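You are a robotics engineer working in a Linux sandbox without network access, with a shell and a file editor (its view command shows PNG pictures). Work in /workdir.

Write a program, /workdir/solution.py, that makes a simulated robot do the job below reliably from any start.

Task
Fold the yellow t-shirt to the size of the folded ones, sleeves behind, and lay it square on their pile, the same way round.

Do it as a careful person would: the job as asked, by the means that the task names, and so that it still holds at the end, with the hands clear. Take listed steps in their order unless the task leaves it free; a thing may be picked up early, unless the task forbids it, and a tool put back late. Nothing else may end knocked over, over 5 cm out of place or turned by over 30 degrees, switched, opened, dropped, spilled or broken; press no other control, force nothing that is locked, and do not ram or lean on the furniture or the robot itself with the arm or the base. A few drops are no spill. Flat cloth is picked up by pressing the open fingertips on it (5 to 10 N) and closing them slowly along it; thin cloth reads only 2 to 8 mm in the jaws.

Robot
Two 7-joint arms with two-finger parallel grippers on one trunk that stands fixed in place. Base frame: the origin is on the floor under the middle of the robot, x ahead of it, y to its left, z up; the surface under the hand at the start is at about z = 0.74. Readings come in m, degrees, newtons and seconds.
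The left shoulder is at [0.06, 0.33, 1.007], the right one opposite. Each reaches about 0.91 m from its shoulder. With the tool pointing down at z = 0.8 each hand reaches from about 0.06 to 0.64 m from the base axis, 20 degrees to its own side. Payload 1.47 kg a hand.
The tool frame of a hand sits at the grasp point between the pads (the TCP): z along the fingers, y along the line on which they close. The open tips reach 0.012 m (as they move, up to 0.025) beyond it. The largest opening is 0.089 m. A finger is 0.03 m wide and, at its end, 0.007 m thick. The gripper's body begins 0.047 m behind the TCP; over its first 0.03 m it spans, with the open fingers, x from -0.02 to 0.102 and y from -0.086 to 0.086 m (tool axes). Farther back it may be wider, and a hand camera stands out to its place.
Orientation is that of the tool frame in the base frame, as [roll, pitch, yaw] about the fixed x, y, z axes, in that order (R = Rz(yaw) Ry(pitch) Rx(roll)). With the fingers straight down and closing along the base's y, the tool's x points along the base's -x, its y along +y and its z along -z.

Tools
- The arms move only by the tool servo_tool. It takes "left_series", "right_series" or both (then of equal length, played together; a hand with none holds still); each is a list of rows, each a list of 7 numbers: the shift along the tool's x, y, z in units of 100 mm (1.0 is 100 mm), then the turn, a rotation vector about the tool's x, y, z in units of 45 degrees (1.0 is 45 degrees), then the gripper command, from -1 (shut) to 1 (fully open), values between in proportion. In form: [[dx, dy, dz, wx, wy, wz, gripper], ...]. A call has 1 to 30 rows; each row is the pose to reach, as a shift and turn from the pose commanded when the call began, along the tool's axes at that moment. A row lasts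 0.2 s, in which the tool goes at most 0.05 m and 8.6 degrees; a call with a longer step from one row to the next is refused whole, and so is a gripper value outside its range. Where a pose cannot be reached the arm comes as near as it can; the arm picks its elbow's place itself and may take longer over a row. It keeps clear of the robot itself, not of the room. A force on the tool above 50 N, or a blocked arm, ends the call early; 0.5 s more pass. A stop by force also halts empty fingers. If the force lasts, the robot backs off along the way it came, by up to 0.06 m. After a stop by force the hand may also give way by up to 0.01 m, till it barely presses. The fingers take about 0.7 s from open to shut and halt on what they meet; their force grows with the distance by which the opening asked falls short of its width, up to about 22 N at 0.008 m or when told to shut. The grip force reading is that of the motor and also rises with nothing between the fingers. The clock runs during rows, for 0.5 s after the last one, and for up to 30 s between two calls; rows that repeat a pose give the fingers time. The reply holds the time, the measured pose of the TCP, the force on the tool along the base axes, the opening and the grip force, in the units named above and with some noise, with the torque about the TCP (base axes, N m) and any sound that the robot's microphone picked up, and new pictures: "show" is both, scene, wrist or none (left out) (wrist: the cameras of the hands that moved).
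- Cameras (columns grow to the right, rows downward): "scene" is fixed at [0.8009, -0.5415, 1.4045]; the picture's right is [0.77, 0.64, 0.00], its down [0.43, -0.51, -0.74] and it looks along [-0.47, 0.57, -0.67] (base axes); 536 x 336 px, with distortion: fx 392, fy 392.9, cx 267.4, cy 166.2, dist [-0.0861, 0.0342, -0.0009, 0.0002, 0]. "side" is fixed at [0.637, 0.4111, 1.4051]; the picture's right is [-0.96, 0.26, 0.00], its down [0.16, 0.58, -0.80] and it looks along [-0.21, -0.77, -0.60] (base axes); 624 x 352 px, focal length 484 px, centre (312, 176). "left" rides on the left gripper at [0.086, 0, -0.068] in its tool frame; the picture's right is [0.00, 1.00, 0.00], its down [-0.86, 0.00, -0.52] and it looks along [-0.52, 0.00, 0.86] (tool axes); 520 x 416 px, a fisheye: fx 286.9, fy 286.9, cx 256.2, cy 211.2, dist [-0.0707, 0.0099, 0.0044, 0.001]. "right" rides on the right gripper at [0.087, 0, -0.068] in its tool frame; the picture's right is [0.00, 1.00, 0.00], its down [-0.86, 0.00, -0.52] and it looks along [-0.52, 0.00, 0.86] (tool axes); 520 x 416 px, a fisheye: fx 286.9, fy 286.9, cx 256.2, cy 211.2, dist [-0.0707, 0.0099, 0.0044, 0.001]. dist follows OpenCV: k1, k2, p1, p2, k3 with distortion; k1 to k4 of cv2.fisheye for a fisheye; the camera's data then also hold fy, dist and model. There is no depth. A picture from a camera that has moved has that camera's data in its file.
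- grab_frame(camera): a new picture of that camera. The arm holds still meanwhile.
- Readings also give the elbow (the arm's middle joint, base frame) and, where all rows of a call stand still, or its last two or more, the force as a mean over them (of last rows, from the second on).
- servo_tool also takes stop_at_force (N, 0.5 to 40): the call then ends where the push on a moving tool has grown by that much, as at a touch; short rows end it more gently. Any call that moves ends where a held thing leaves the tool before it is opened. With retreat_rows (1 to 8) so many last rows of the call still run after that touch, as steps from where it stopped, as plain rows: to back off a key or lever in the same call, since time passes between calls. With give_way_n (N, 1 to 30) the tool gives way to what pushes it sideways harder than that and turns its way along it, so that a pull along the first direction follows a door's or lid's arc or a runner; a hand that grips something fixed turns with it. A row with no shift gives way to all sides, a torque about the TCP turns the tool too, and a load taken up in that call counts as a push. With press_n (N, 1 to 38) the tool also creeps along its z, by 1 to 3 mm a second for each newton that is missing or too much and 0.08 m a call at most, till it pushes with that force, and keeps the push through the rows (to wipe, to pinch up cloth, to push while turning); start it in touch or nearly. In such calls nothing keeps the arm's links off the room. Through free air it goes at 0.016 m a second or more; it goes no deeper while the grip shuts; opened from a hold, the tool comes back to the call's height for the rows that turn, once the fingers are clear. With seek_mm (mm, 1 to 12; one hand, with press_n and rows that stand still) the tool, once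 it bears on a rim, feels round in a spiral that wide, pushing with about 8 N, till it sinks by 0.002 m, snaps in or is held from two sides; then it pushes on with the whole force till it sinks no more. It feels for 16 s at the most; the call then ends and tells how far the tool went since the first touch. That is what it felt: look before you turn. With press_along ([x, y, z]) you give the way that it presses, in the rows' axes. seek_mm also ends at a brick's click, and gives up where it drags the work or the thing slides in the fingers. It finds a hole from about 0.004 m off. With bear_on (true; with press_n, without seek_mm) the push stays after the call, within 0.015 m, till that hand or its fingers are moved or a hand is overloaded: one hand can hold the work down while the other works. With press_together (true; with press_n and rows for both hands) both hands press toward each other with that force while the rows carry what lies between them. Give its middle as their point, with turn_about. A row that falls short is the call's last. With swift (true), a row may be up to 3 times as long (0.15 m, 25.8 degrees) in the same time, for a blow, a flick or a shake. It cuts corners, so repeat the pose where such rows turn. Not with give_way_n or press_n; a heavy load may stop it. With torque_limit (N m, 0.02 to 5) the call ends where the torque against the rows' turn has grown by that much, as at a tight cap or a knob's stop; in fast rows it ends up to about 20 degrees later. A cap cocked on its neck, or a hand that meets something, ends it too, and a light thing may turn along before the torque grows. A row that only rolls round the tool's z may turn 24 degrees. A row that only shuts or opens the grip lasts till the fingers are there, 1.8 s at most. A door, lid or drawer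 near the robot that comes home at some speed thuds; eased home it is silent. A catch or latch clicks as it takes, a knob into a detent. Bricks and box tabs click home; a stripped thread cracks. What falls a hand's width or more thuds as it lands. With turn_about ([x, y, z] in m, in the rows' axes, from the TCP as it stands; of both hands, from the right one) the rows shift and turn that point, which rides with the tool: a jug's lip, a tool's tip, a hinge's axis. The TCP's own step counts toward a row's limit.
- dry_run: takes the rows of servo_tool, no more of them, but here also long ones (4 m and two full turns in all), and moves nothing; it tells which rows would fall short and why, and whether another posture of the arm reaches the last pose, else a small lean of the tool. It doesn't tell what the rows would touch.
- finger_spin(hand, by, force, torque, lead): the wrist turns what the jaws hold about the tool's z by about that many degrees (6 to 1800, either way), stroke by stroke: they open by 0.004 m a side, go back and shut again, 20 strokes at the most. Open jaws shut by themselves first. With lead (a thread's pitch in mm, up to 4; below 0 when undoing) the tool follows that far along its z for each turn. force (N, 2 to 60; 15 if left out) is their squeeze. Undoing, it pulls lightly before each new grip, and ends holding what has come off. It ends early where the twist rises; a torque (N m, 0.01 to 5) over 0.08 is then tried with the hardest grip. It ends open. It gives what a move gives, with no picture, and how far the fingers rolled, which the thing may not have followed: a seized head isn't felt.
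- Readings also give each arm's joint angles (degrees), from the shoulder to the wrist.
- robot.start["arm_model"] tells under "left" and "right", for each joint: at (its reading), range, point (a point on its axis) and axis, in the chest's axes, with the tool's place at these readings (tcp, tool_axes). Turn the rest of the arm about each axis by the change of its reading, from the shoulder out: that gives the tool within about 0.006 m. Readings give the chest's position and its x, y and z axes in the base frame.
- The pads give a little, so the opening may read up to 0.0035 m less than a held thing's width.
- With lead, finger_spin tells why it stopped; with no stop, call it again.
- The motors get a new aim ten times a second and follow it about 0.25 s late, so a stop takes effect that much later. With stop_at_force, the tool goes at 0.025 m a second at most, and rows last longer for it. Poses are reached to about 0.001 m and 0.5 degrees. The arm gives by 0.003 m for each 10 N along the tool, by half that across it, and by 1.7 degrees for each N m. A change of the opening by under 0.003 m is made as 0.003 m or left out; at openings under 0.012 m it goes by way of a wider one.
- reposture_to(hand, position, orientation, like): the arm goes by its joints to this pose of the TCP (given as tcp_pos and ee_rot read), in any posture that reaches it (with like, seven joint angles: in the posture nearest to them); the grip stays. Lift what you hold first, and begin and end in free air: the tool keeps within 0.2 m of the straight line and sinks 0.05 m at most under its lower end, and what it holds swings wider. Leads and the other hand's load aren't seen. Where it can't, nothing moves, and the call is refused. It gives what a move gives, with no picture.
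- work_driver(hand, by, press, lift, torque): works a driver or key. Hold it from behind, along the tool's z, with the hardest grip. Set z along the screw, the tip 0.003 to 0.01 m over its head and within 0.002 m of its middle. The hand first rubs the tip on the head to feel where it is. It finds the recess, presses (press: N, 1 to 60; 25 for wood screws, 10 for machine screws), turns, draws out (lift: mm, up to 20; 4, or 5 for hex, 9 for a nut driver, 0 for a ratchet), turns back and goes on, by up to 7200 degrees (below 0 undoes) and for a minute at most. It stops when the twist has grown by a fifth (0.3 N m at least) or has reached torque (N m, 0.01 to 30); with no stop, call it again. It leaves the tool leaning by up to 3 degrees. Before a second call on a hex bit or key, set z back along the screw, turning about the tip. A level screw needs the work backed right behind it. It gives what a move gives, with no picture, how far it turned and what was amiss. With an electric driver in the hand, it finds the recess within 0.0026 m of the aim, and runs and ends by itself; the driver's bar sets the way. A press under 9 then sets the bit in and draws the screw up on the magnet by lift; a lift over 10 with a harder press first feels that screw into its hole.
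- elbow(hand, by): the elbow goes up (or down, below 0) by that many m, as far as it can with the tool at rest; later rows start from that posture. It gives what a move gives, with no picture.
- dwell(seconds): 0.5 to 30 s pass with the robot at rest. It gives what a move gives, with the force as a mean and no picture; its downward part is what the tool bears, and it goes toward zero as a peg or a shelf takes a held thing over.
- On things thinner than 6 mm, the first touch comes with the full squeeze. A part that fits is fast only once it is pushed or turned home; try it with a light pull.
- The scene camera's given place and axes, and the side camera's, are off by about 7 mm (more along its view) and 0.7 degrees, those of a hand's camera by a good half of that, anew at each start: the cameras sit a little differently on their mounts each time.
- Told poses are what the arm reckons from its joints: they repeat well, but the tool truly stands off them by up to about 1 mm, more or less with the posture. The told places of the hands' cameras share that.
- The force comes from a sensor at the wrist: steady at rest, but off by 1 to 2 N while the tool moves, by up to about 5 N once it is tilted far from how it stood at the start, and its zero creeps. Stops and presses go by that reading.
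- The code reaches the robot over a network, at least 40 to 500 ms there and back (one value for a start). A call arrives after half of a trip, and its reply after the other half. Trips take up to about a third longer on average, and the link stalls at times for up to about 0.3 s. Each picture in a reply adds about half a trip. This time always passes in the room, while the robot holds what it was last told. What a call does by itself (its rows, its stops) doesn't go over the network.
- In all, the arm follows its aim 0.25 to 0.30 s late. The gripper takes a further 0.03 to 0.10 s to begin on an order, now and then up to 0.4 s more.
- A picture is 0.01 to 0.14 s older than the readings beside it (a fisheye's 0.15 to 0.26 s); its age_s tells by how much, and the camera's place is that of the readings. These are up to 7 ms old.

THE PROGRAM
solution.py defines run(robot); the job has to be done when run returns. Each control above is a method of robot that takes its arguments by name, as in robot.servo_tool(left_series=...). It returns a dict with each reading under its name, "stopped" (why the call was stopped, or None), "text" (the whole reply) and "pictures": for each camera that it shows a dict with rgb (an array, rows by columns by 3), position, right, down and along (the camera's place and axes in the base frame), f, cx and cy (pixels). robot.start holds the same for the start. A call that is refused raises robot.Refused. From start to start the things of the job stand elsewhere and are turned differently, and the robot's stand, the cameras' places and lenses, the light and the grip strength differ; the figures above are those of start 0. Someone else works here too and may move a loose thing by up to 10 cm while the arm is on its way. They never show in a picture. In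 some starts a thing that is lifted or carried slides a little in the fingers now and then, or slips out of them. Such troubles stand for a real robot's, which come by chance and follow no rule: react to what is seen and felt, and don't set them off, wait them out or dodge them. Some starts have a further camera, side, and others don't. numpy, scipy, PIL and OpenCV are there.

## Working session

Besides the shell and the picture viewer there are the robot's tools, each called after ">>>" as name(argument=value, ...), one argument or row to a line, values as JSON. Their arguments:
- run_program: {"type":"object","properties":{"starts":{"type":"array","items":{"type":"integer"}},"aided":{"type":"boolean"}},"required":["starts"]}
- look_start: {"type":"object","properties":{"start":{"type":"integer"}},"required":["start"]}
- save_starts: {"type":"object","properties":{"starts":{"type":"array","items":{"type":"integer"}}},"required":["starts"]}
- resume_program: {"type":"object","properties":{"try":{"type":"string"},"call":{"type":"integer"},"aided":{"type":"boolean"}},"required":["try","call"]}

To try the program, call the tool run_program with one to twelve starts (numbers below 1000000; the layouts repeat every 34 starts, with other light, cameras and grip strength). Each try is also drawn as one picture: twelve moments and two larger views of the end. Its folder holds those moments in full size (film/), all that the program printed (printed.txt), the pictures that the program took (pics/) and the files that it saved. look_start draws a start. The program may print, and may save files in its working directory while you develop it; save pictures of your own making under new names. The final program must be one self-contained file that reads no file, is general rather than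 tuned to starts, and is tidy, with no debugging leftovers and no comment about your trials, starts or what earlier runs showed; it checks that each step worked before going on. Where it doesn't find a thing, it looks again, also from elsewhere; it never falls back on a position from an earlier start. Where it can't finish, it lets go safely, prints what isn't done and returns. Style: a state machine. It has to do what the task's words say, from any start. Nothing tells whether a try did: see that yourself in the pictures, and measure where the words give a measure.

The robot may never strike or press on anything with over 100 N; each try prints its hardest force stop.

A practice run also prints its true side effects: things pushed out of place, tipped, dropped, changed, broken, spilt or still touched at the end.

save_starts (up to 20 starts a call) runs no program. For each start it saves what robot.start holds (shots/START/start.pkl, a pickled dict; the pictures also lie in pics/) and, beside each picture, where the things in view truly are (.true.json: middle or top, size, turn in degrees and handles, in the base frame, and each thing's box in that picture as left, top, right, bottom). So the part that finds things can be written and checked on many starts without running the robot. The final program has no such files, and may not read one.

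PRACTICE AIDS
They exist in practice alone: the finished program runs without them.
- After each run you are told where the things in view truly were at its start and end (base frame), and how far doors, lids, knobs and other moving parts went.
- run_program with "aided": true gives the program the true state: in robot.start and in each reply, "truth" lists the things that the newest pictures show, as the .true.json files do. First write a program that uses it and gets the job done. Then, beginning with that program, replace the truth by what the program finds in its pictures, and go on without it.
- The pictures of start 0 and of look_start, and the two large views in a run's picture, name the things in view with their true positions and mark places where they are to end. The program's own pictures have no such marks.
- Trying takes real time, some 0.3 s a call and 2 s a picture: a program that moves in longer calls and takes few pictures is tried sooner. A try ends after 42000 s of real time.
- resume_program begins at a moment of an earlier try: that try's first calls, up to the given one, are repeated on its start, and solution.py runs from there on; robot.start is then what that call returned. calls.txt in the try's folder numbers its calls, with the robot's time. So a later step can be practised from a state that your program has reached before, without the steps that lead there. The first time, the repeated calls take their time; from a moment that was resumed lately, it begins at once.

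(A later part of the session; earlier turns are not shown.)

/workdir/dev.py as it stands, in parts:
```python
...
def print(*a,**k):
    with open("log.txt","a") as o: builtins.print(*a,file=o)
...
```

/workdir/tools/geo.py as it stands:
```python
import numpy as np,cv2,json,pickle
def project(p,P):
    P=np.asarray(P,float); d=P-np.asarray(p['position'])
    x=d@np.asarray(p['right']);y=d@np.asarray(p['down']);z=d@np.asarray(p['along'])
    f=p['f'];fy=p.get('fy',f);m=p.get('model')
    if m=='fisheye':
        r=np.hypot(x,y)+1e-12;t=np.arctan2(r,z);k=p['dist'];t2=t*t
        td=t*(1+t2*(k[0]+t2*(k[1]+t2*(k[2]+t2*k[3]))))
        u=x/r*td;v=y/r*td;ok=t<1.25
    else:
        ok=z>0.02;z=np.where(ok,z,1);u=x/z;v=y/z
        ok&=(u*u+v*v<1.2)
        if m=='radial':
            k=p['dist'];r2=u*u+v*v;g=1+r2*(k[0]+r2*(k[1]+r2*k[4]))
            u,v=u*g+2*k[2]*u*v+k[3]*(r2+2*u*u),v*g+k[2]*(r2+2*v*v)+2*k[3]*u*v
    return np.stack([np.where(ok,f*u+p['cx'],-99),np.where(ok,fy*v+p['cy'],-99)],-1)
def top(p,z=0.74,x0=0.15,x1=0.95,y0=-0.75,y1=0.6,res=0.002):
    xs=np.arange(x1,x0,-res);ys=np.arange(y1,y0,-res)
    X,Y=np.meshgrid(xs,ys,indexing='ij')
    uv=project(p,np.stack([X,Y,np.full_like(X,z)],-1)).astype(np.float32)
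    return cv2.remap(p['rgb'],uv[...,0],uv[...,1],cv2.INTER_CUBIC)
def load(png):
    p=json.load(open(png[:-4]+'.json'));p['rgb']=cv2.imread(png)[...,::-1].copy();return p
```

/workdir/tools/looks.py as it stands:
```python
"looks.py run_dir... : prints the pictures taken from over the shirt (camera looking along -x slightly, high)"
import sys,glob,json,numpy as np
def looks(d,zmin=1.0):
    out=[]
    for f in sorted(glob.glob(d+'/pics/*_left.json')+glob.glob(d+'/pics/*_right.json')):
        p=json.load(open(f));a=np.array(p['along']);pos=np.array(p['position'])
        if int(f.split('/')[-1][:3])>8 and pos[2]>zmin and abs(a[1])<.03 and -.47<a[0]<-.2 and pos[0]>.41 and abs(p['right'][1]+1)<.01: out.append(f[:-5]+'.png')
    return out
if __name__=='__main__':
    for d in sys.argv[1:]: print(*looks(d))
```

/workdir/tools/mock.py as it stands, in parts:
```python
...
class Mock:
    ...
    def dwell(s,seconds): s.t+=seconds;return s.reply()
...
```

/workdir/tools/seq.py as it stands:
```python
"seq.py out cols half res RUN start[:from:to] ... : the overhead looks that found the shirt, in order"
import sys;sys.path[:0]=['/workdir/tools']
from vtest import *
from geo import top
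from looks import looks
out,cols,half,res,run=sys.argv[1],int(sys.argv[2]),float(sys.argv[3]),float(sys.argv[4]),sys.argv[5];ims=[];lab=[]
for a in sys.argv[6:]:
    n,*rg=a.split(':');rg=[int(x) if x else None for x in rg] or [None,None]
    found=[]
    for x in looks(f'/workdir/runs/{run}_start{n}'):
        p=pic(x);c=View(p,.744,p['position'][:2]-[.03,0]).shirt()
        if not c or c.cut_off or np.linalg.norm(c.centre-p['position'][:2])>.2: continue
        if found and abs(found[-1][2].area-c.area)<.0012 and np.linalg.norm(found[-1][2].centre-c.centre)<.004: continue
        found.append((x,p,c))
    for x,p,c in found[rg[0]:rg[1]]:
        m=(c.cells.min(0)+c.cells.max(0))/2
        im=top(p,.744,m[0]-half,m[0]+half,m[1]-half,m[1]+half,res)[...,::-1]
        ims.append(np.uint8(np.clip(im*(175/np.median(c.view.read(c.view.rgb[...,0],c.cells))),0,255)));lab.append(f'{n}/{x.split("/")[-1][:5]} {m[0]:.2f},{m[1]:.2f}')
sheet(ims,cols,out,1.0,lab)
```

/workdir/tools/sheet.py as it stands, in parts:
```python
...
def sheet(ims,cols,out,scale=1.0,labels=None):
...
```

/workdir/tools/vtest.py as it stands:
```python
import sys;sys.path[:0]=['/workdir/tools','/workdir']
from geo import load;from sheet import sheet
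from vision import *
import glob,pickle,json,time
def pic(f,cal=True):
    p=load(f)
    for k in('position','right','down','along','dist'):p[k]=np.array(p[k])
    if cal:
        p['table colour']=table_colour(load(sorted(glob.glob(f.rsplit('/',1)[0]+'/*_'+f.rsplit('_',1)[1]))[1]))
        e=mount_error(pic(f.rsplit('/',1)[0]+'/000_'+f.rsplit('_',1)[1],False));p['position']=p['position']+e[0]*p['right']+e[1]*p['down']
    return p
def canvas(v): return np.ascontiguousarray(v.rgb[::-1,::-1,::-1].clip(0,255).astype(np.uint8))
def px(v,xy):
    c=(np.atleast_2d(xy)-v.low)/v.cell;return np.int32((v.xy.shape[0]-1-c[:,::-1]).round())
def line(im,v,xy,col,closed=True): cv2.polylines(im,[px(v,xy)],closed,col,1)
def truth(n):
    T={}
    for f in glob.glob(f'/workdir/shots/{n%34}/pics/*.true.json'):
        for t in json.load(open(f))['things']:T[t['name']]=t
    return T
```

```bash
cd /workdir; grep -B9 -A4 "TROUBLE" runs/011_start26/log.txt | cut -c1-330; echo; for n in 17 33; do grep -B7 -A3 "TROUBLE" runs/011_start$n/log.txt | cut -c1-400; echo; done
```

```text
#53 dry: left hand would fall short: row 3, 4, 5, 6, 7, 8, 9, 10, 11, 12, 13, 14 (row 3: joint 7 at its end (1 is at the shoulder); short by 0.008 m and 13.0 degrees; another posture of the arm reaches the last pose)
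#54 dry: left hand would fall short: row 3, 4, 5, 6, 7, 8, 9, 10, 11, 12, 13, 14 (row 3: joint 7 at its end (1 is at the shoulder); short by 0.008 m and 13.0 degrees; another posture of the arm reaches the last pose)
#55 dry: left hand would fall short: row 3, 4, 5, 6, 7, 8, 9, 10, 11, 12, 13, 14 (row 3: joint 7 at its end (1 is at the shoulder); short by 0.008 m and 13.0 degrees; another posture of the arm reaches the last pose)
#56 dry: left hand would fall short: row 3, 4, 5, 6, 7, 8, 9, 10, 11, 12, 13, 14 (row 3: joint 7 at its end (1 is at the shoulder); short by 0.008 m and 13.0 degrees; another posture of the arm reaches the last pose)
fold 22 lfrn
pinch {'left': ([0.689, 0.002], -76, 194, 0, 3), 'right': ([0.395, -0.022], -76, 14, 0, 3)}
#58 [148.6|3240] l(0.600,0.118,0.918) w35.5 F(0.2,-0.2,-0.2) j(-24,58,60) r(0.405,-0.040,0.937) w35.5 F(0.1,0.3,-0.1) j(31,10,-112)
#59 [150.9|3247] l(0.685,0.019,0.865) w35.5 F(0.1,0.0,-0.1) j(4,46,55) r(0.390,-0.004,0.864) w35.5 F(-0.1,-0.1,-0.2) j(33,13,-144)
#60 [152.7|3271] l(0.682,0.019,0.777) w39.6 F(-0.4,-0.5,4.0) j(4,45,57) r(0.391,-0.004,0.775) w35.5 F(-0.5,0.0,-0.5) j(33,12,-141) stops so far: 1, the hardest at 98 N stopped in row 4 (left hand): the force on the tool passed its limit at 98 N (the readings are from after the stop); the commanded pose is now the measured one
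TROUBLE fold_side: stopped in row 4 (left hand): the force on the tool passed its limit at 98 N (the readings are from after the stop); the commanded pose is now the measured one
#61 [155.0|3289] l(0.681,0.021,0.966) w39.3 F(0.0,0.3,-0.1) j(4,50,54) stops so far: 1, the hardest at 98 N
#62 [156.9|3302] r(0.391,-0.004,0.965) w39.6 F(-0.3,-0.1,-0.2) j(30,16,-148) stops so far: 1, the hardest at 98 N
STATE fold_side
#63 [160.1|3311] l(0.352,0.404,1.098) w88.7 F(0.0,-0.3,-0.2) j(-54,25,0) r(0.455,-0.144,1.120) w88.7 F(-0.1,0.3,0.2) j(12,14,-13) stops so far: 1, the hardest at 98 N

flap 1 0.301 0.202
flap 1 0.026 0.155
flap 1 0.166 0.16
fold 22 lnrf
pinch {'left': ([0.428, -0.167], 90, 0, 0, 3), 'right': ([0.704, -0.121], 90, -180, 0, 3)}
#54 [119.7|2676] l(0.430,-0.165,0.899) w36.1 F(0.1,0.2,0.1) j(19,52,-85) r(0.655,-0.180,0.896) w35.6 F(-0.3,-0.1,-0.2) j(10,4,17)
#55 [122.0|2684] l(0.428,-0.179,0.877) w36.1 F(0.2,0.1,0.1) j(21,53,-97) r(0.704,-0.141,0.866) w35.6 F(-0.3,0.2,0.0) j(-2,29,25) left hand out of reach, approached as far as the arm can: row 1 (row 1: the arm would meet the other arm; short by 0.014 m and 7.0 degrees)
TROUBLE fold_side: a hand did not arrive
#56 [124.0|2688] l(0.429,-0.178,0.880) w40.0 F(0.2,0.1,-0.1) j(21,53,-97) left hand out of reach, approached as far as the arm can: row 2 (row 2: the arm would meet the other arm; short by 0.043 m and 0.0 degrees)
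#57 [126.2|2693] r(0.704,-0.140,0.963) w39.6 F(-0.4,0.1,0.2) j(1,29,23)
STATE fold_side

#72 [133.5|2860] l(0.689,-0.158,0.871) w36.4 F(0.5,0.1,0.1) j(32,31,68) r(0.461,-0.195,0.867) w35.9 F(0.8,-0.3,0.5) j(-6,24,12)
#73 [135.7|2890] l(0.689,-0.158,0.771) w36.4 F(-0.2,0.9,4.4) j(33,27,73) r(0.463,-0.193,0.768) w36.4 F(-1.6,0.6,8.6) j(-7,24,19)
#74 [138.2|2981] l(0.688,-0.142,0.771) w2.9 F(0.0,-1.4,5.7) j(29,29,77) r(0.464,-0.177,0.770) w6.8 F(1.1,-2.8,10.9) j(-5,24,23)
#75 [140.9|3083] l(0.684,-0.039,0.780) w2.9 F(0.4,-0.3,-0.1) j(5,26,99) r(0.455,-0.023,0.779) w3.9 F(-0.1,-0.6,2.8) j(24,23,62)
#76 [142.9|3141] l(0.682,-0.001,0.888) w24.7 F(0.5,-0.1,0.1) j(-9,39,78) r(0.453,0.015,0.886) w24.7 F(0.6,0.1,-0.2) j(28,25,58)
STATE fold_side
#77 [144.6|3148] l(0.669,0.016,0.897) w88.9 F(4.4,0.3,3.5) j(-16,46,75) r(0.457,0.005,0.924) w88.9 F(-3.2,-0.8,-2.9) j(25,26,55) left hand out of reach, approached as far as the arm can: row 1 (row 1: the arm would meet the other arm; short by 0.092 m and 7.0 degrees) right hand out of reach, approached as far as the arm can: row 1 (row 1: the arm would meet the other arm; short by 0.006 m and 1.0
TROUBLE fold_side: a hand did not arrive
#78 [147.6|3155] l(0.666,0.014,0.961) w88.9 F(0.4,0.0,0.0) j(-29,68,76) left hand out of reach, approached as far as the arm can: row 3 (row 3: the arm would meet the other arm; short by 0.011 m and 0.0 degrees)
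#79 [149.7|3159] r(0.458,0.004,0.969) w88.9 F(0.5,0.1,-0.2) j(25,26,53)
STATE fold_side
```

```bash
cd /workdir && python3 tools/seq.py v/seq1.png 9 0.28 0.0028 011 6 14 17 26 27 && python3 -c "
import cv2;print(cv2.imread('/workdir/v/seq1.png').shape)"
```

```text
(1206, 1809, 3)
```

View /workdir/v/seq1.png

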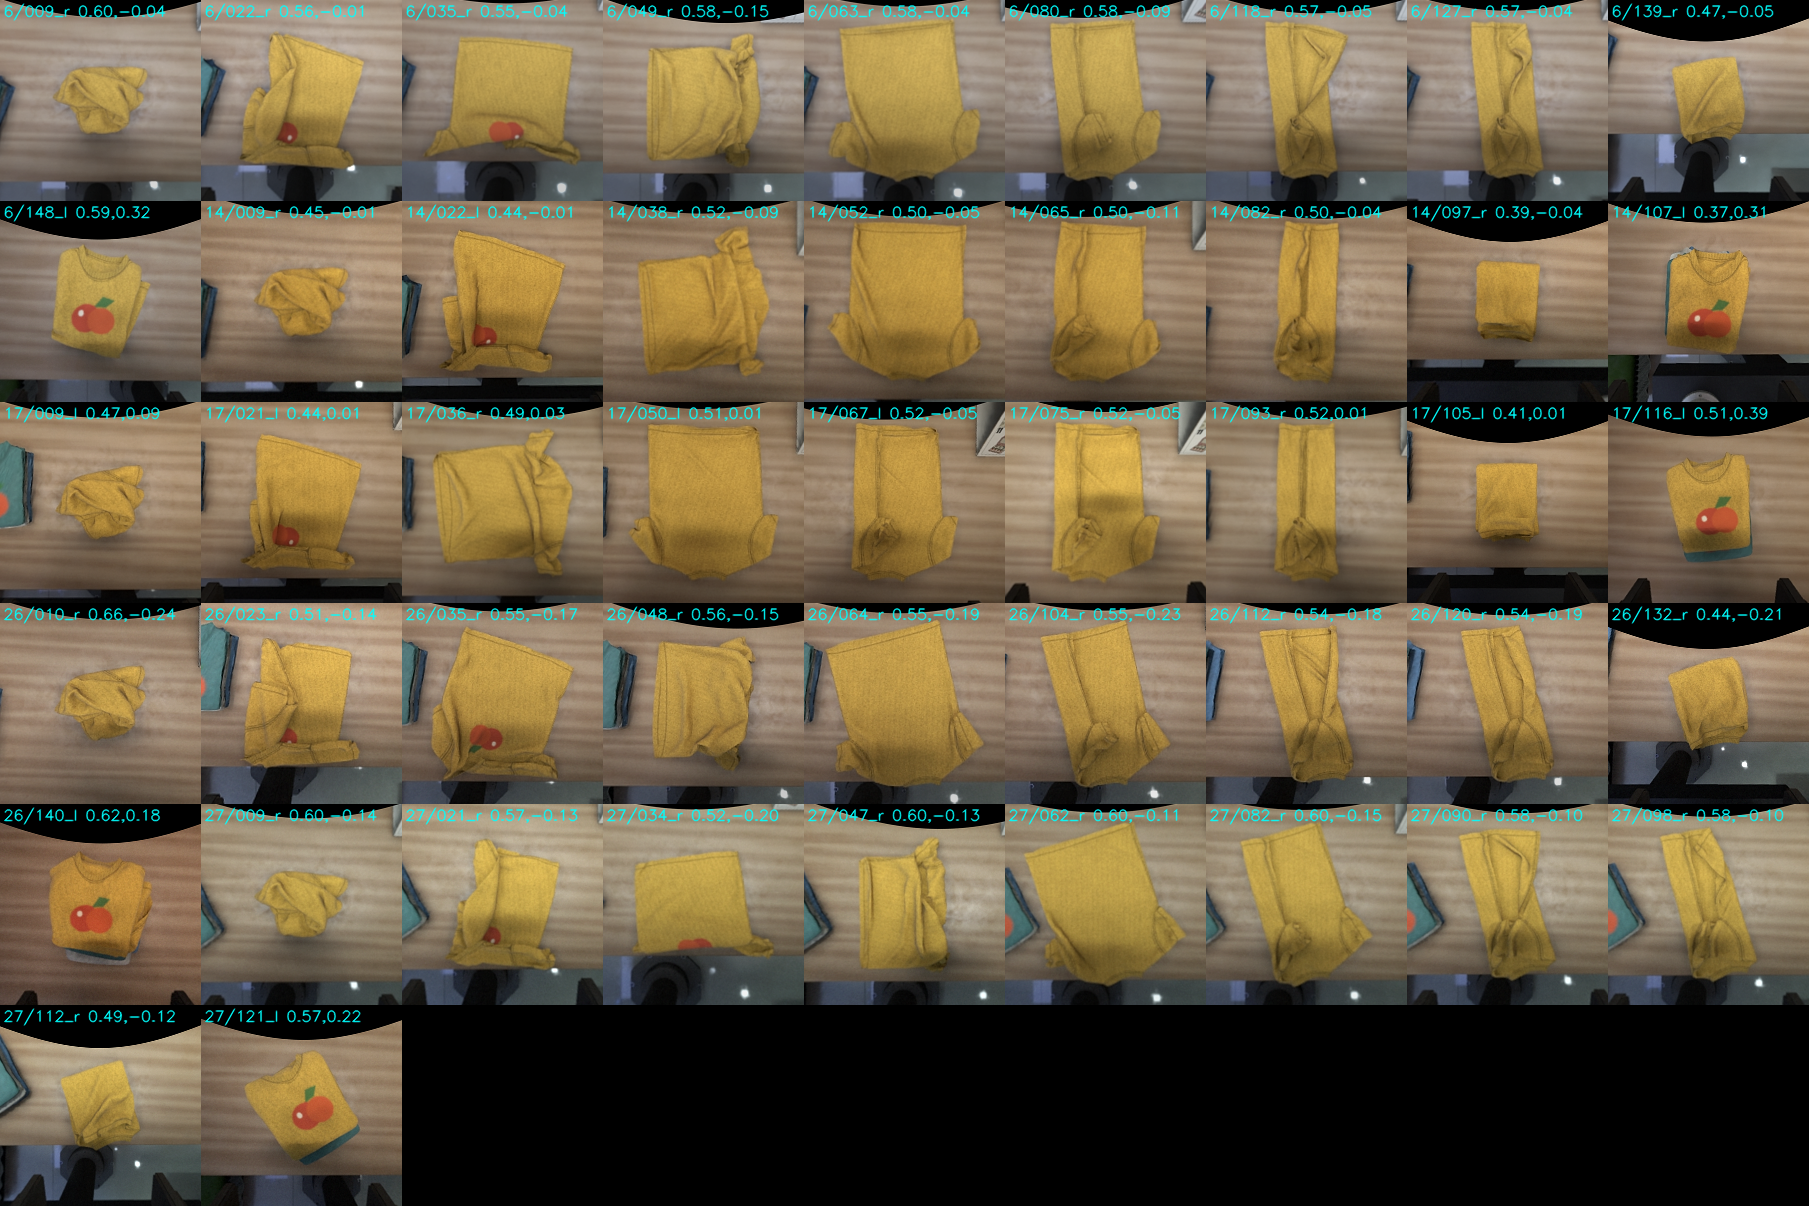

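```bash
cd /workdir && for n in 14 17 27; do echo == $n; sed -n '/^carry/,$p' runs/011_start$n/log.txt | grep -E "^#" | head -6 | cut -c1-200; done; for n in 6 27 32 26 30; do echo == $n; sed -n '/STATE fold_side/,$p' runs/011_start$n/log.txt | grep -E "dry:|^fold|^STATE" | sed -E 's/^#[0-9]+ //; s/row [0-9, ]+\(/(/; s/short by.*//; s/would fall short//' | uniq -c | head -24 | cut -c1-150; done
```

```text
== 14
#78 [193.7|3576] l(0.495,0.024,0.866) w47.9 F(0.3,0.0,-0.1) j(19,13,114) r(0.486,-0.113,0.866) w48.3 F(-0.1,-0.4,-0.4) j(-29,54,118)
#79 [195.6|3612] l(0.495,0.022,0.769) w48.3 F(0.2,-0.3,1.8) j(21,12,112) r(0.486,-0.110,0.769) w48.6 F(-0.5,0.0,4.1) j(-19,43,123)
#80 [198.1|3739] l(0.473,0.023,0.769) w7.2 F(2.2,-0.3,7.2) j(21,13,112) r(0.467,-0.110,0.772) w8.0 F(3.1,0.3,10.5) j(-22,46,124)
#81 [204.2|3983] l(0.563,0.374,1.044) w6.5 F(0.0,-0.6,-0.3) j(6,-16,66) r(0.552,0.240,1.044) w5.3 F(0.0,0.1,-0.6) j(-104,118,133)
#82 [208.1|4151] l(0.320,0.401,0.840) w6.8 F(0.9,-0.9,1.4) j(-9,-22,47) r(0.305,0.267,0.839) w5.7 F(1.0,0.1,2.3) j(-56,116,147)
#83 [212.2|4304] l(0.276,0.406,0.947) w39.5 F(-0.1,0.1,0.0) j(3,-38,77) r(0.259,0.273,0.948) w39.5 F(0.1,-0.2,0.0) j(-53,117,161)
== 17
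#87 [174.7|3322] l(0.511,0.074,0.869) w48.4 F(0.0,0.2,0.0) j(-18,48,122) r(0.514,-0.055,0.869) w48.0 F(-0.5,0.1,0.2) j(55,-31,99)
#88 [176.2|3351] l(0.511,0.075,0.769) w48.8 F(-0.1,0.1,4.1) j(-11,39,125) r(0.514,-0.055,0.770) w48.0 F(-0.1,0.2,3.0) j(51,-25,92)
#89 [178.9|3504] l(0.491,0.074,0.772) w7.9 F(2.9,-0.5,9.5) j(-13,41,126) r(0.494,-0.055,0.773) w7.9 F(2.2,0.6,10.7) j(53,-25,92)
#90 [184.8|3745] l(0.662,0.449,1.030) w7.3 F(0.4,-1.8,0.3) j(-41,28,70) r(0.664,0.310,1.028) w6.4 F(0.9,2.8,0.6) j(60,-28,134)
#91 [188.2|3895] l(0.416,0.435,0.834) w8.4 F(3.6,-0.3,6.9) j(-44,28,13) r(0.422,0.305,0.834) w6.8 F(2.4,0.8,3.0) j(87,-33,149)
#92 [190.1|3974] l(0.369,0.431,0.940) w39.6 F(0.4,-0.1,0.3) j(-52,23,31) r(0.376,0.303,0.941) w39.6 F(0.6,0.4,-0.1) j(95,-38,152)
== 27
#91 [216.5|4304] l(0.566,-0.030,0.867) w47.5 F(0.5,-0.2,-0.3) j(-1,43,151) r(0.609,-0.167,0.868) w48.4 F(0.7,0.0,-0.3) j(-10,30,92)
#92 [218.3|4333] l(0.567,-0.031,0.770) w48.0 F(0.4,0.2,2.9) j(2,38,153) r(0.608,-0.164,0.769) w48.8 F(0.5,-0.4,2.7) j(-10,28,93)
#93 [220.8|4447] l(0.548,-0.038,0.773) w6.4 F(2.1,1.3,9.2) j(2,38,155) r(0.589,-0.171,0.772) w7.3 F(2.2,1.0,6.8) j(-12,29,93)
#94 [227.7|4709] l(0.656,0.346,1.043) w4.8 F(0.9,-0.9,-0.2) j(-32,32,128) r(0.726,0.221,1.040) w6.8 F(-0.4,1.9,-0.9) j(27,26,102)
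#95 [231.4|4866] l(0.452,0.215,0.836) w5.3 F(3.2,0.6,5.7) j(-42,61,168) r(0.526,0.095,0.836) w6.8 F(1.1,1.9,2.6) j(16,26,114)
#96 [234.3|4940] l(0.412,0.191,0.944) w40.5 F(0.4,-0.1,-0.1) j(-3,32,148) r(0.487,0.072,0.944) w39.6 F(-0.1,0.4,-0.2) j(-1,45,104)
== 6
      1 STATE fold_side
      6 dry: right hand : (row 2: joint 7 at its end (1 is at the shoulder); 
      1 fold 22 lfrn
      1 STATE fold_side
      4 dry: left hand : (row 3: the arm would meet the other arm; 
      2 dry: left hand : (row 3: joint 7 at its end (1 is at the shoulder); 
      2 dry: left hand : (row 3: the arm would meet the other arm; 
      1 dry: right hand : (row 8: joint 1 at its end (1 is at the shoulder); 
      1 dry: right hand : (row 9: joint 1 at its end (1 is at the shoulder); 
      2 dry: left hand : (row 3: the arm would meet the other arm; 
      6 dry: left hand : (row 3: joint 7 at its end (1 is at the shoulder); 
      1 dry: left hand : (row 14: the arm would meet the other arm; 
      1 dry: left hand : (row 12: the arm would meet the other arm; 
      2 dry: left hand : (row 3: the arm would meet the other arm; 
      1 dry: left hand : (row 14: the arm would meet the other arm; 
      1 dry: right hand : (row 8: the arm would meet the other arm; 
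      4 dry: left hand : (row 3: the arm would meet the other arm; 
      1 fold 22 rn
      1 STATE fold_side
      1 fold 22 rn
      1 STATE fold_side
      1 STATE fold_hem
      1 fold 22 lfrn
      1 STATE carry
== 27
      1 STATE fold_side
      2 dry: left hand : (row 3: joint 7 at its end (1 is at the shoulder); 
      1 fold 22 lfrn
      1 STATE fold_side
      1 fold 22 rn
      1 STATE fold_side
      1 fold 22 rn
      1 STATE fold_side
      1 STATE fold_hem
      1 fold 22 lnrf
      1 STATE carry
      1 STATE check
== 32
      1 STATE fold_side
      1 dry: left hand : (row 9: the arm would meet the other arm; 
      5 dry: right hand : (row 3: joint 7 at its end (1 is at the shoulder); 
      1 dry: left hand : (row 9: joint 1 at its end (1 is at the shoulder); 
      1 dry: left hand : (row 13: joint 1 at its end (1 is at the shoulder); 
      4 dry: right hand : (row 3: the arm would meet the other arm; 
      6 dry: left hand : (row 3: the arm would meet the other arm; 
      2 dry: left hand : (row 5: the arm would meet the other arm; 
      2 dry: left hand : (row 3: the arm would meet the other arm; 
      1 dry: left hand : (row 8: the arm would meet the other arm; 
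      1 dry: left hand : (row 7: the arm would meet the other arm; 
      1 dry: left hand : (row 10: the arm would meet the other arm; 
      1 dry: left hand : (row 8: the arm would meet the other arm; 
      1 dry: left hand : (row 10: the arm would meet the other arm; 
      1 dry: left hand : (row 9: the arm would meet the other arm; 
      1 dry: left hand : (row 10: the arm would meet the other arm; 
      1 dry: left hand : (row 13: the arm would meet the other arm; 
      4 dry: left hand : (row 3: the arm would meet the other arm; 
      1 dry: left hand : (row 7: the arm would meet the other arm; 
      1 dry: left hand : (row 8: the arm would meet the other arm; 
      2 dry: left hand : (row 3: the arm would meet the other arm; 
      1 dry: left hand : (row 7: the arm would meet the other arm; 
      1 dry: left hand : (row 8: the arm would meet the other arm; 
      1 fold 22 ln
== 26
      1 STATE fold_side
      6 dry: left hand : (row 3: joint 7 at its end (1 is at the shoulder); 
      1 fold 22 lfrn
      1 STATE fold_side
      6 dry: left hand : (row 3: joint 7 at its end (1 is at the shoulder); 
      1 fold 22 lfrn
      1 STATE fold_side
      1 fold 22 rn
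      1 STATE fold_side
      1 fold 22 rn
      1 STATE fold_side
      1 STATE fold_hem
      1 fold 22 lnrf
      1 STATE carry
      1 STATE check
== 30
      1 STATE fold_side
      6 dry: left hand : (row 3: joint 7 at its end (1 is at the shoulder); 
      1 fold 22 lfrn
      1 STATE fold_side
      1 fold 22 rn
      1 STATE fold_side
      1 fold 22 rn
```

```bash
cd /workdir && ls runs/011_start17/pics/*.png | tail -22 | xargs -n1 basename | tr '\n' ' '; ls runs/011_start17/film; tail -12 runs/011_start17/calls.txt | cut -c1-200
```

```text
097_left.png 097_right.png 101_left.png 101_right.png 104_left.png 105_left.png 109_left.png 109_right.png 110_left.png 110_right.png 111_left.png 111_right.png 113_left.png 113_right.png 113_scene.png 114_left.png 114_right.png 114_scene.png 116_left.png 116_right.png 117_left.png 117_scene.png 00_0s.png
01_20s.png
02_37s.png
03_55s.png
04_69s.png
05_86s.png
06_99s.png
07_120s.png
08_142s.png
09_170s.png
10_185s.png
11_194s.png
83 167.7 s servo_tool
84 169.6 s servo_tool
85 171.7 s reposture_to
86 171.9 s dry_run
87 174.7 s servo_tool
88 176.2 s servo_tool
89 178.9 s servo_tool
90 184.8 s servo_tool
91 188.2 s servo_tool
92 190.1 s servo_tool
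93 192.6 s servo_tool
94 194.0 s servo_tool
```

```bash
cd /workdir && grep -h "^pile" runs/011_start{14,17,27,6,26,0,18,33}/log.txt; ls runs/011_start14/pics/*scene*.png | tail -3; python3 - <<'E'
import sys;sys.path[:0]=['/workdir/tools']
from vtest import *
from geo import top
import glob
ims=[];lab=[]
for n,c in ((17,(.52,.37)),(14,(.405,.32))):
    fs=sorted(glob.glob(f'runs/011_start{n}/pics/*scene.png'))[-3:]+sorted(glob.glob(f'runs/011_start{n}/pics/*side.png'))[-3:]
    for f in fs:
        im=cv2.imread(f);ims.append(cv2.resize(im,(536,336)));lab.append(f[-20:])
sheet(ims,3,'v/a.png',1.0,lab)
E
```

```text
pile [0.4087 0.3219] -5.9 [0.2201 0.1841] 0.8016
pile [0.4086 0.3224] -6.0 [0.2207 0.1853] 0.8
pile [0.5167 0.3741] 2.9 [0.2188 0.1847] 0.792
pile [0.5173 0.3745] 3.0 [0.2205 0.1849] 0.7909
pile [0.5708 0.2069] 32.0 [0.2185 0.1835] 0.7958
pile [0.5694 0.2068] 32.2 [0.217  0.1822] 0.7962
pile [0.5782 0.3212] -15.5 [0.2183 0.1828] 0.8005
pile [0.5786 0.3214] -15.4 [0.2188 0.1833] 0.7992
pile [0.6004 0.1427] -3.6 [0.2173 0.1828] 0.7971
pile [0.5969 0.1696] -11.5 [0.2193 0.1898] 0.7976
pile [0.6787 0.2656] 31.2 [0.2184 0.1839] 0.7954
pile [0.6787 0.2663] 31.2 [0.2167 0.1819] 0.7986
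pile [0.5173 0.4174] 34.9 [0.2203 0.1846] 0.7924
pile [0.5177 0.418 ] 34.9 [0.2198 0.1836] 0.7934
pile [0.6675 0.3882] -0.3 [0.218  0.1831] 0.7952
pile [0.6682 0.3883] -0.3 [0.218  0.1831] 0.7953
runs/011_start14/pics/104_scene.png
runs/011_start14/pics/105_scene.png
runs/011_start14/pics/108_scene.png
```

View /workdir/v/a.png

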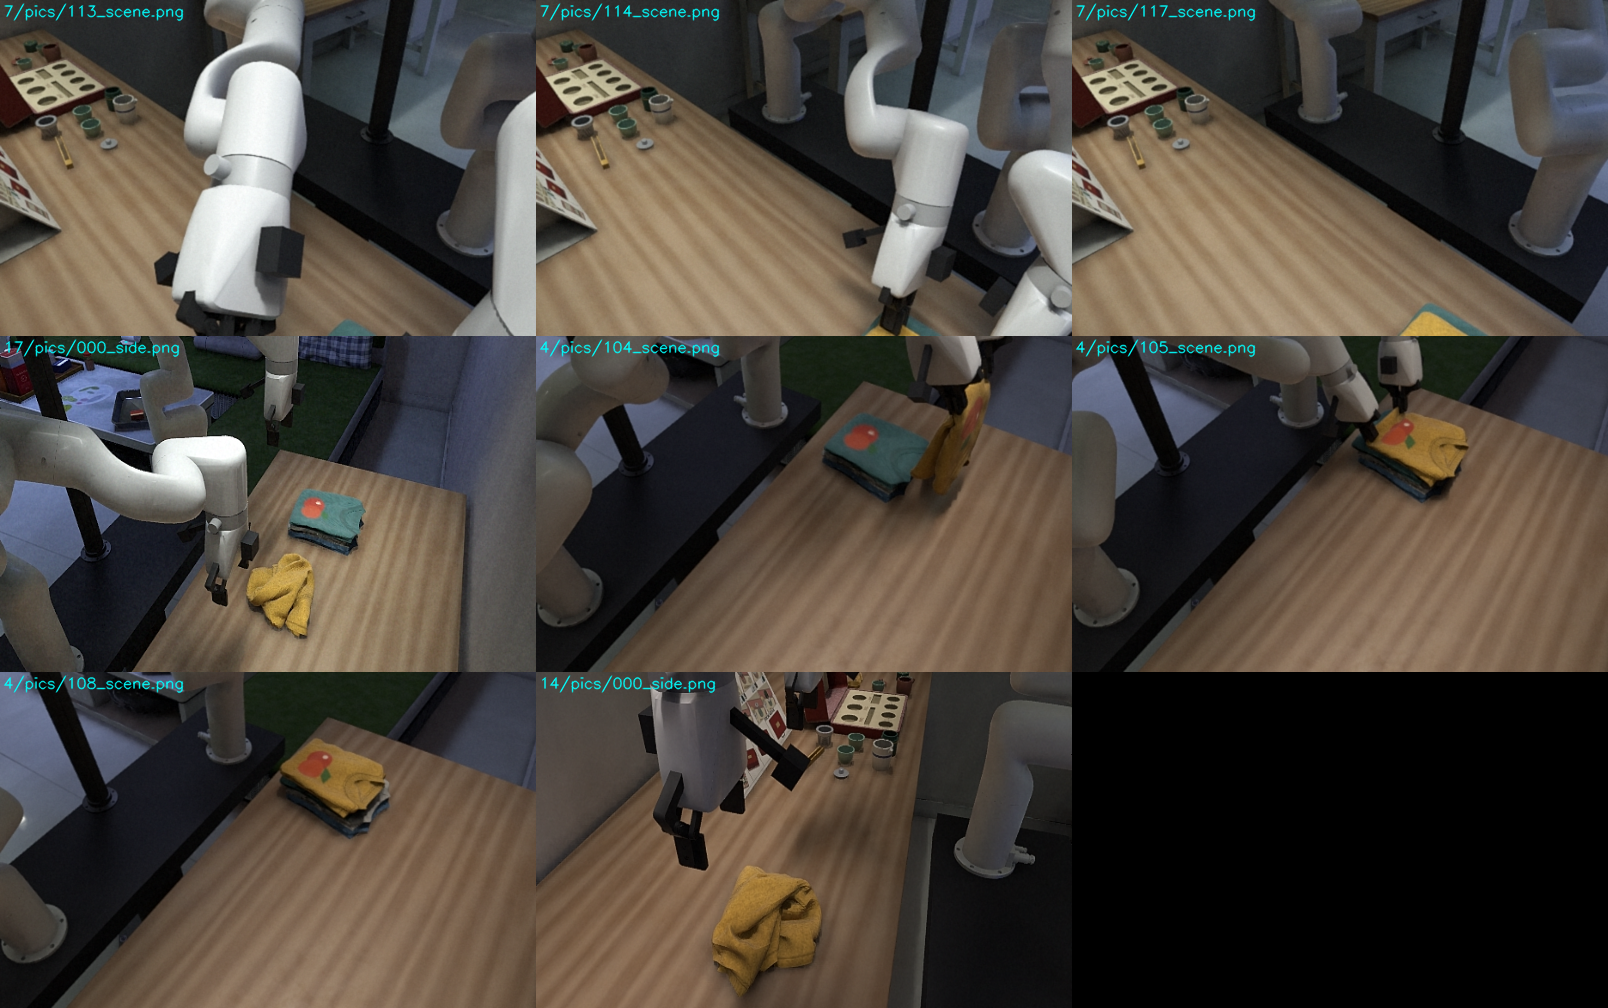

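```bash
cd /workdir
cat > solution.py <<'E'
import time
def run(robot):
    t=time.time()
    for i in range(3): robot.dwell(seconds=3)
    open('log.txt','w').write(f'{t:.0f} {time.time():.0f}\n')
E
```

```text
(no output)
```

>>> resume_program(
  try="011_start6",
  call=2,
)

```text
start 6: the program ran to its end; ended at 19 s after 3 calls; force stops 0; side effects: none; picture: runs/012_start6/film.png
truly, at the start (base frame, m): yellow t-shirt middle [0.614, -0.045, 0.766], its own corners (two of the hem, then the upper outer ends) [[0.63, -0.056, 0.741], [0.611, 0.008, 0.741], [0.598, 0.048, 0.745], [0.66, -0.133, 0.741]], the middle of its top edge [0.642, 0.066, 0.741], 24% lying open; folded teal t-shirt middle [0.58, 0.321, 0.792], turned -105.0 degrees; folded cream t-shirt middle [0.577, 0.316, 0.771], turned -104.0 degrees; folded blue t-shirt middle [0.582, 0.311, 0.75], turned -107.0 degrees
truly, at the end (base frame, m): yellow t-shirt middle [0.614, -0.045, 0.766], its own corners (two of the hem, then the upper outer ends) [[0.63, -0.056, 0.741], [0.611, 0.008, 0.741], [0.598, 0.048, 0.745], [0.66, -0.133, 0.741]], the middle of its top edge [0.642, 0.066, 0.741], 24% lying open; porcelain jug middle [0.476, -0.587, 0.774], turned -130.0 degrees
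```

>>> resume_program(
  try="011_start27",
  call=2,
)

```text
start 27: the program ran to its end; ended at 19 s after 3 calls; force stops 0; side effects: none; picture: runs/013_start27/film.png
truly, at the start (base frame, m): yellow t-shirt middle [0.608, -0.149, 0.766], its own corners (two of the hem, then the upper outer ends) [[0.623, -0.161, 0.741], [0.611, -0.095, 0.741], [0.603, -0.054, 0.745], [0.645, -0.24, 0.741]], the middle of its top edge [0.648, -0.041, 0.741], 24% lying open; folded teal t-shirt middle [0.57, 0.205, 0.792], turned -59.0 degrees; folded cream t-shirt middle [0.568, 0.2, 0.771], turned -57.0 degrees; folded blue t-shirt middle [0.577, 0.199, 0.75], turned -60.0 degrees; caddy stopper middle [0.58, -0.61, 0.75], turned -90.0 degrees
truly, at the end (base frame, m): yellow t-shirt middle [0.608, -0.149, 0.766], its own corners (two of the hem, then the upper outer ends) [[0.623, -0.161, 0.741], [0.611, -0.095, 0.741], [0.603, -0.054, 0.745], [0.645, -0.24, 0.741]], the middle of its top edge [0.648, -0.041, 0.741], 24% lying open
```

```bash
cd /workdir; ls -dt runs/* | head -3; cat $(ls -dt runs/* | head -2 | sed 's/$/\/log.txt/')
```

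```text
runs/013_start27
runs/012_start6
runs/011_start1
1798572021 1798572044
1798571935 1798571957
```

```bash
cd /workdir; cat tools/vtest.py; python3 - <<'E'
import json,glob
for n in range(34):
    T={}
    for f in glob.glob(f'/workdir/shots/{n}/pics/*.true.json'):
        for t in json.load(open(f))['things']: T[t['name']]=t
    t=T['folded teal t-shirt'];s=T.get('caddy stopper',{}).get('centre');l=T.get('leaflet',{})
    print(n,t['centre'][:2],t['yaw']+90,s and s[:2],l.get('centre'),l.get('size'))
E
```

```text
import sys;sys.path[:0]=['/workdir/tools','/workdir']
from geo import load;from sheet import sheet
from vision import *
import glob,pickle,json,time
def pic(f,cal=True):
    p=load(f)
    for k in('position','right','down','along','dist'):p[k]=np.array(p[k])
    if cal:
        p['table colour']=table_colour(load(sorted(glob.glob(f.rsplit('/',1)[0]+'/*_'+f.rsplit('_',1)[1]))[1]))
        e=mount_error(pic(f.rsplit('/',1)[0]+'/000_'+f.rsplit('_',1)[1],False));p['position']=p['position']+e[0]*p['right']+e[1]*p['down']
    return p
def canvas(v): return np.ascontiguousarray(v.rgb[::-1,::-1,::-1].clip(0,255).astype(np.uint8))
def px(v,xy):
    c=(np.atleast_2d(xy)-v.low)/v.cell;return np.int32((v.xy.shape[0]-1-c[:,::-1]).round())
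def line(im,v,xy,col,closed=True): cv2.polylines(im,[px(v,xy)],closed,col,1)
def truth(n):
    T={}
    for f in glob.glob(f'/workdir/shots/{n%34}/pics/*.true.json'):
        for t in json.load(open(f))['things']:T[t['name']]=t
    return T
0 [0.679, 0.262] 31.0 None None None
1 [0.505, 0.253] 18.0 [0.43, -0.66] None None
2 [0.554, 0.166] 22.0 None None None
3 [0.565, 0.345] -23.0 [0.43, -0.56] None None
4 [0.563, 0.226] -21.0 None None None
5 [0.48, 0.294] 9.0 None None None
6 [0.58, 0.321] -15.0 None None None
7 [0.595, 0.185] -3.0 None None None
8 [0.485, 0.18] -16.0 [0.43, -0.71] [0.739, -0.715, 0.873] [0.42, 0.193, 0.265]
9 [0.566, 0.305] -15.0 None None None
10 [0.502, 0.267] 31.0 None None None
11 [0.52, 0.418] -27.0 [0.43, -0.56] [0.739, -0.565, 0.873] [0.42, 0.193, 0.265]
12 [0.541, 0.306] -9.0 [0.53, -0.61] None None
13 [0.665, 0.324] -4.0 [0.53, -0.56] None None
14 [0.405, 0.321] -6.0 [0.43, -0.56] [0.739, -0.565, 0.873] [0.42, 0.193, 0.265]
15 [0.508, 0.335] 30.0 None None None
16 [0.526, 0.178] 7.0 None None None
17 [0.518, 0.372] 2.0 [0.43, -0.46] None None
18 [0.517, 0.413] 34.0 None None None
19 [0.541, 0.357] 12.0 None None None
20 [0.428, 0.285] 13.0 [0.43, -0.66] None None
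21 [0.472, 0.423] -22.0 None None None
22 [0.476, 0.272] 1.0 [0.43, -0.61] [0.739, -0.615, 0.873] [0.42, 0.193, 0.265]
23 [0.555, 0.325] 26.0 [0.48, -0.51] None None
24 [0.635, 0.262] 20.0 [0.58, -0.66] None None
25 [0.612, 0.379] -22.0 None None None
26 [0.602, 0.14] -4.0 None None None
27 [0.57, 0.205] 31.0 [0.58, -0.61] None None
28 [0.555, 0.234] -7.0 None None None
29 [0.495, 0.147] 29.0 [0.48, -0.66] None None
30 [0.519, 0.107] -24.0 None None None
31 [0.48, 0.188] -8.0 [0.43, -0.76] None None
32 [0.586, 0.507] 28.0 None None None
33 [0.668, 0.39] -1.0 [0.53, -0.46] None None
```

```bash
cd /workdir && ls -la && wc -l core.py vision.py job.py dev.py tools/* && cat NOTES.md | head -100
```

```text
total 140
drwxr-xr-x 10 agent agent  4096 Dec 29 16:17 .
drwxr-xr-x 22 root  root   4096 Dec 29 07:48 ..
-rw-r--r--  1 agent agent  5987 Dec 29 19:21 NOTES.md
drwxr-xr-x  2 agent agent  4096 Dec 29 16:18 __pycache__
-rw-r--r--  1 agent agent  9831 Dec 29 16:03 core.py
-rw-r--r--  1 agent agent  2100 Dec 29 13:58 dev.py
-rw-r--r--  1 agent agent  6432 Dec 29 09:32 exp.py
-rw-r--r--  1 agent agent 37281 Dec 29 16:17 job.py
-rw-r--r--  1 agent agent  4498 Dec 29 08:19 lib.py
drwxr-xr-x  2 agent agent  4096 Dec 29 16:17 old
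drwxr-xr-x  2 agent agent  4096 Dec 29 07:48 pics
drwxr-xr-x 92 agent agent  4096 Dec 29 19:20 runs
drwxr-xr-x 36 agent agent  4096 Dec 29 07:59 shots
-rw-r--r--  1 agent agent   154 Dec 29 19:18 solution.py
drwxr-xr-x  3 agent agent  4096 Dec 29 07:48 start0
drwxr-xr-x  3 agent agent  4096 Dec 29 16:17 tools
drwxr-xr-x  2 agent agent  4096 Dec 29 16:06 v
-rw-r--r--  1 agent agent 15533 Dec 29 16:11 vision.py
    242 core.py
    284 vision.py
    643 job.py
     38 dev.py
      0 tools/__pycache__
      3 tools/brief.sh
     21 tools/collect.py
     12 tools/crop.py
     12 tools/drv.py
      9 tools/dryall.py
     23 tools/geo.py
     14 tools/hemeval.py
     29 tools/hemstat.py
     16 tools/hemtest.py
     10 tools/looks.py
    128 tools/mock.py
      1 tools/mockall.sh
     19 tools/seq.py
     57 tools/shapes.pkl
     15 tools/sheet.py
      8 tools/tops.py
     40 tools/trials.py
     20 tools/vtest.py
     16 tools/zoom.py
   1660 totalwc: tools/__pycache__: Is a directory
```

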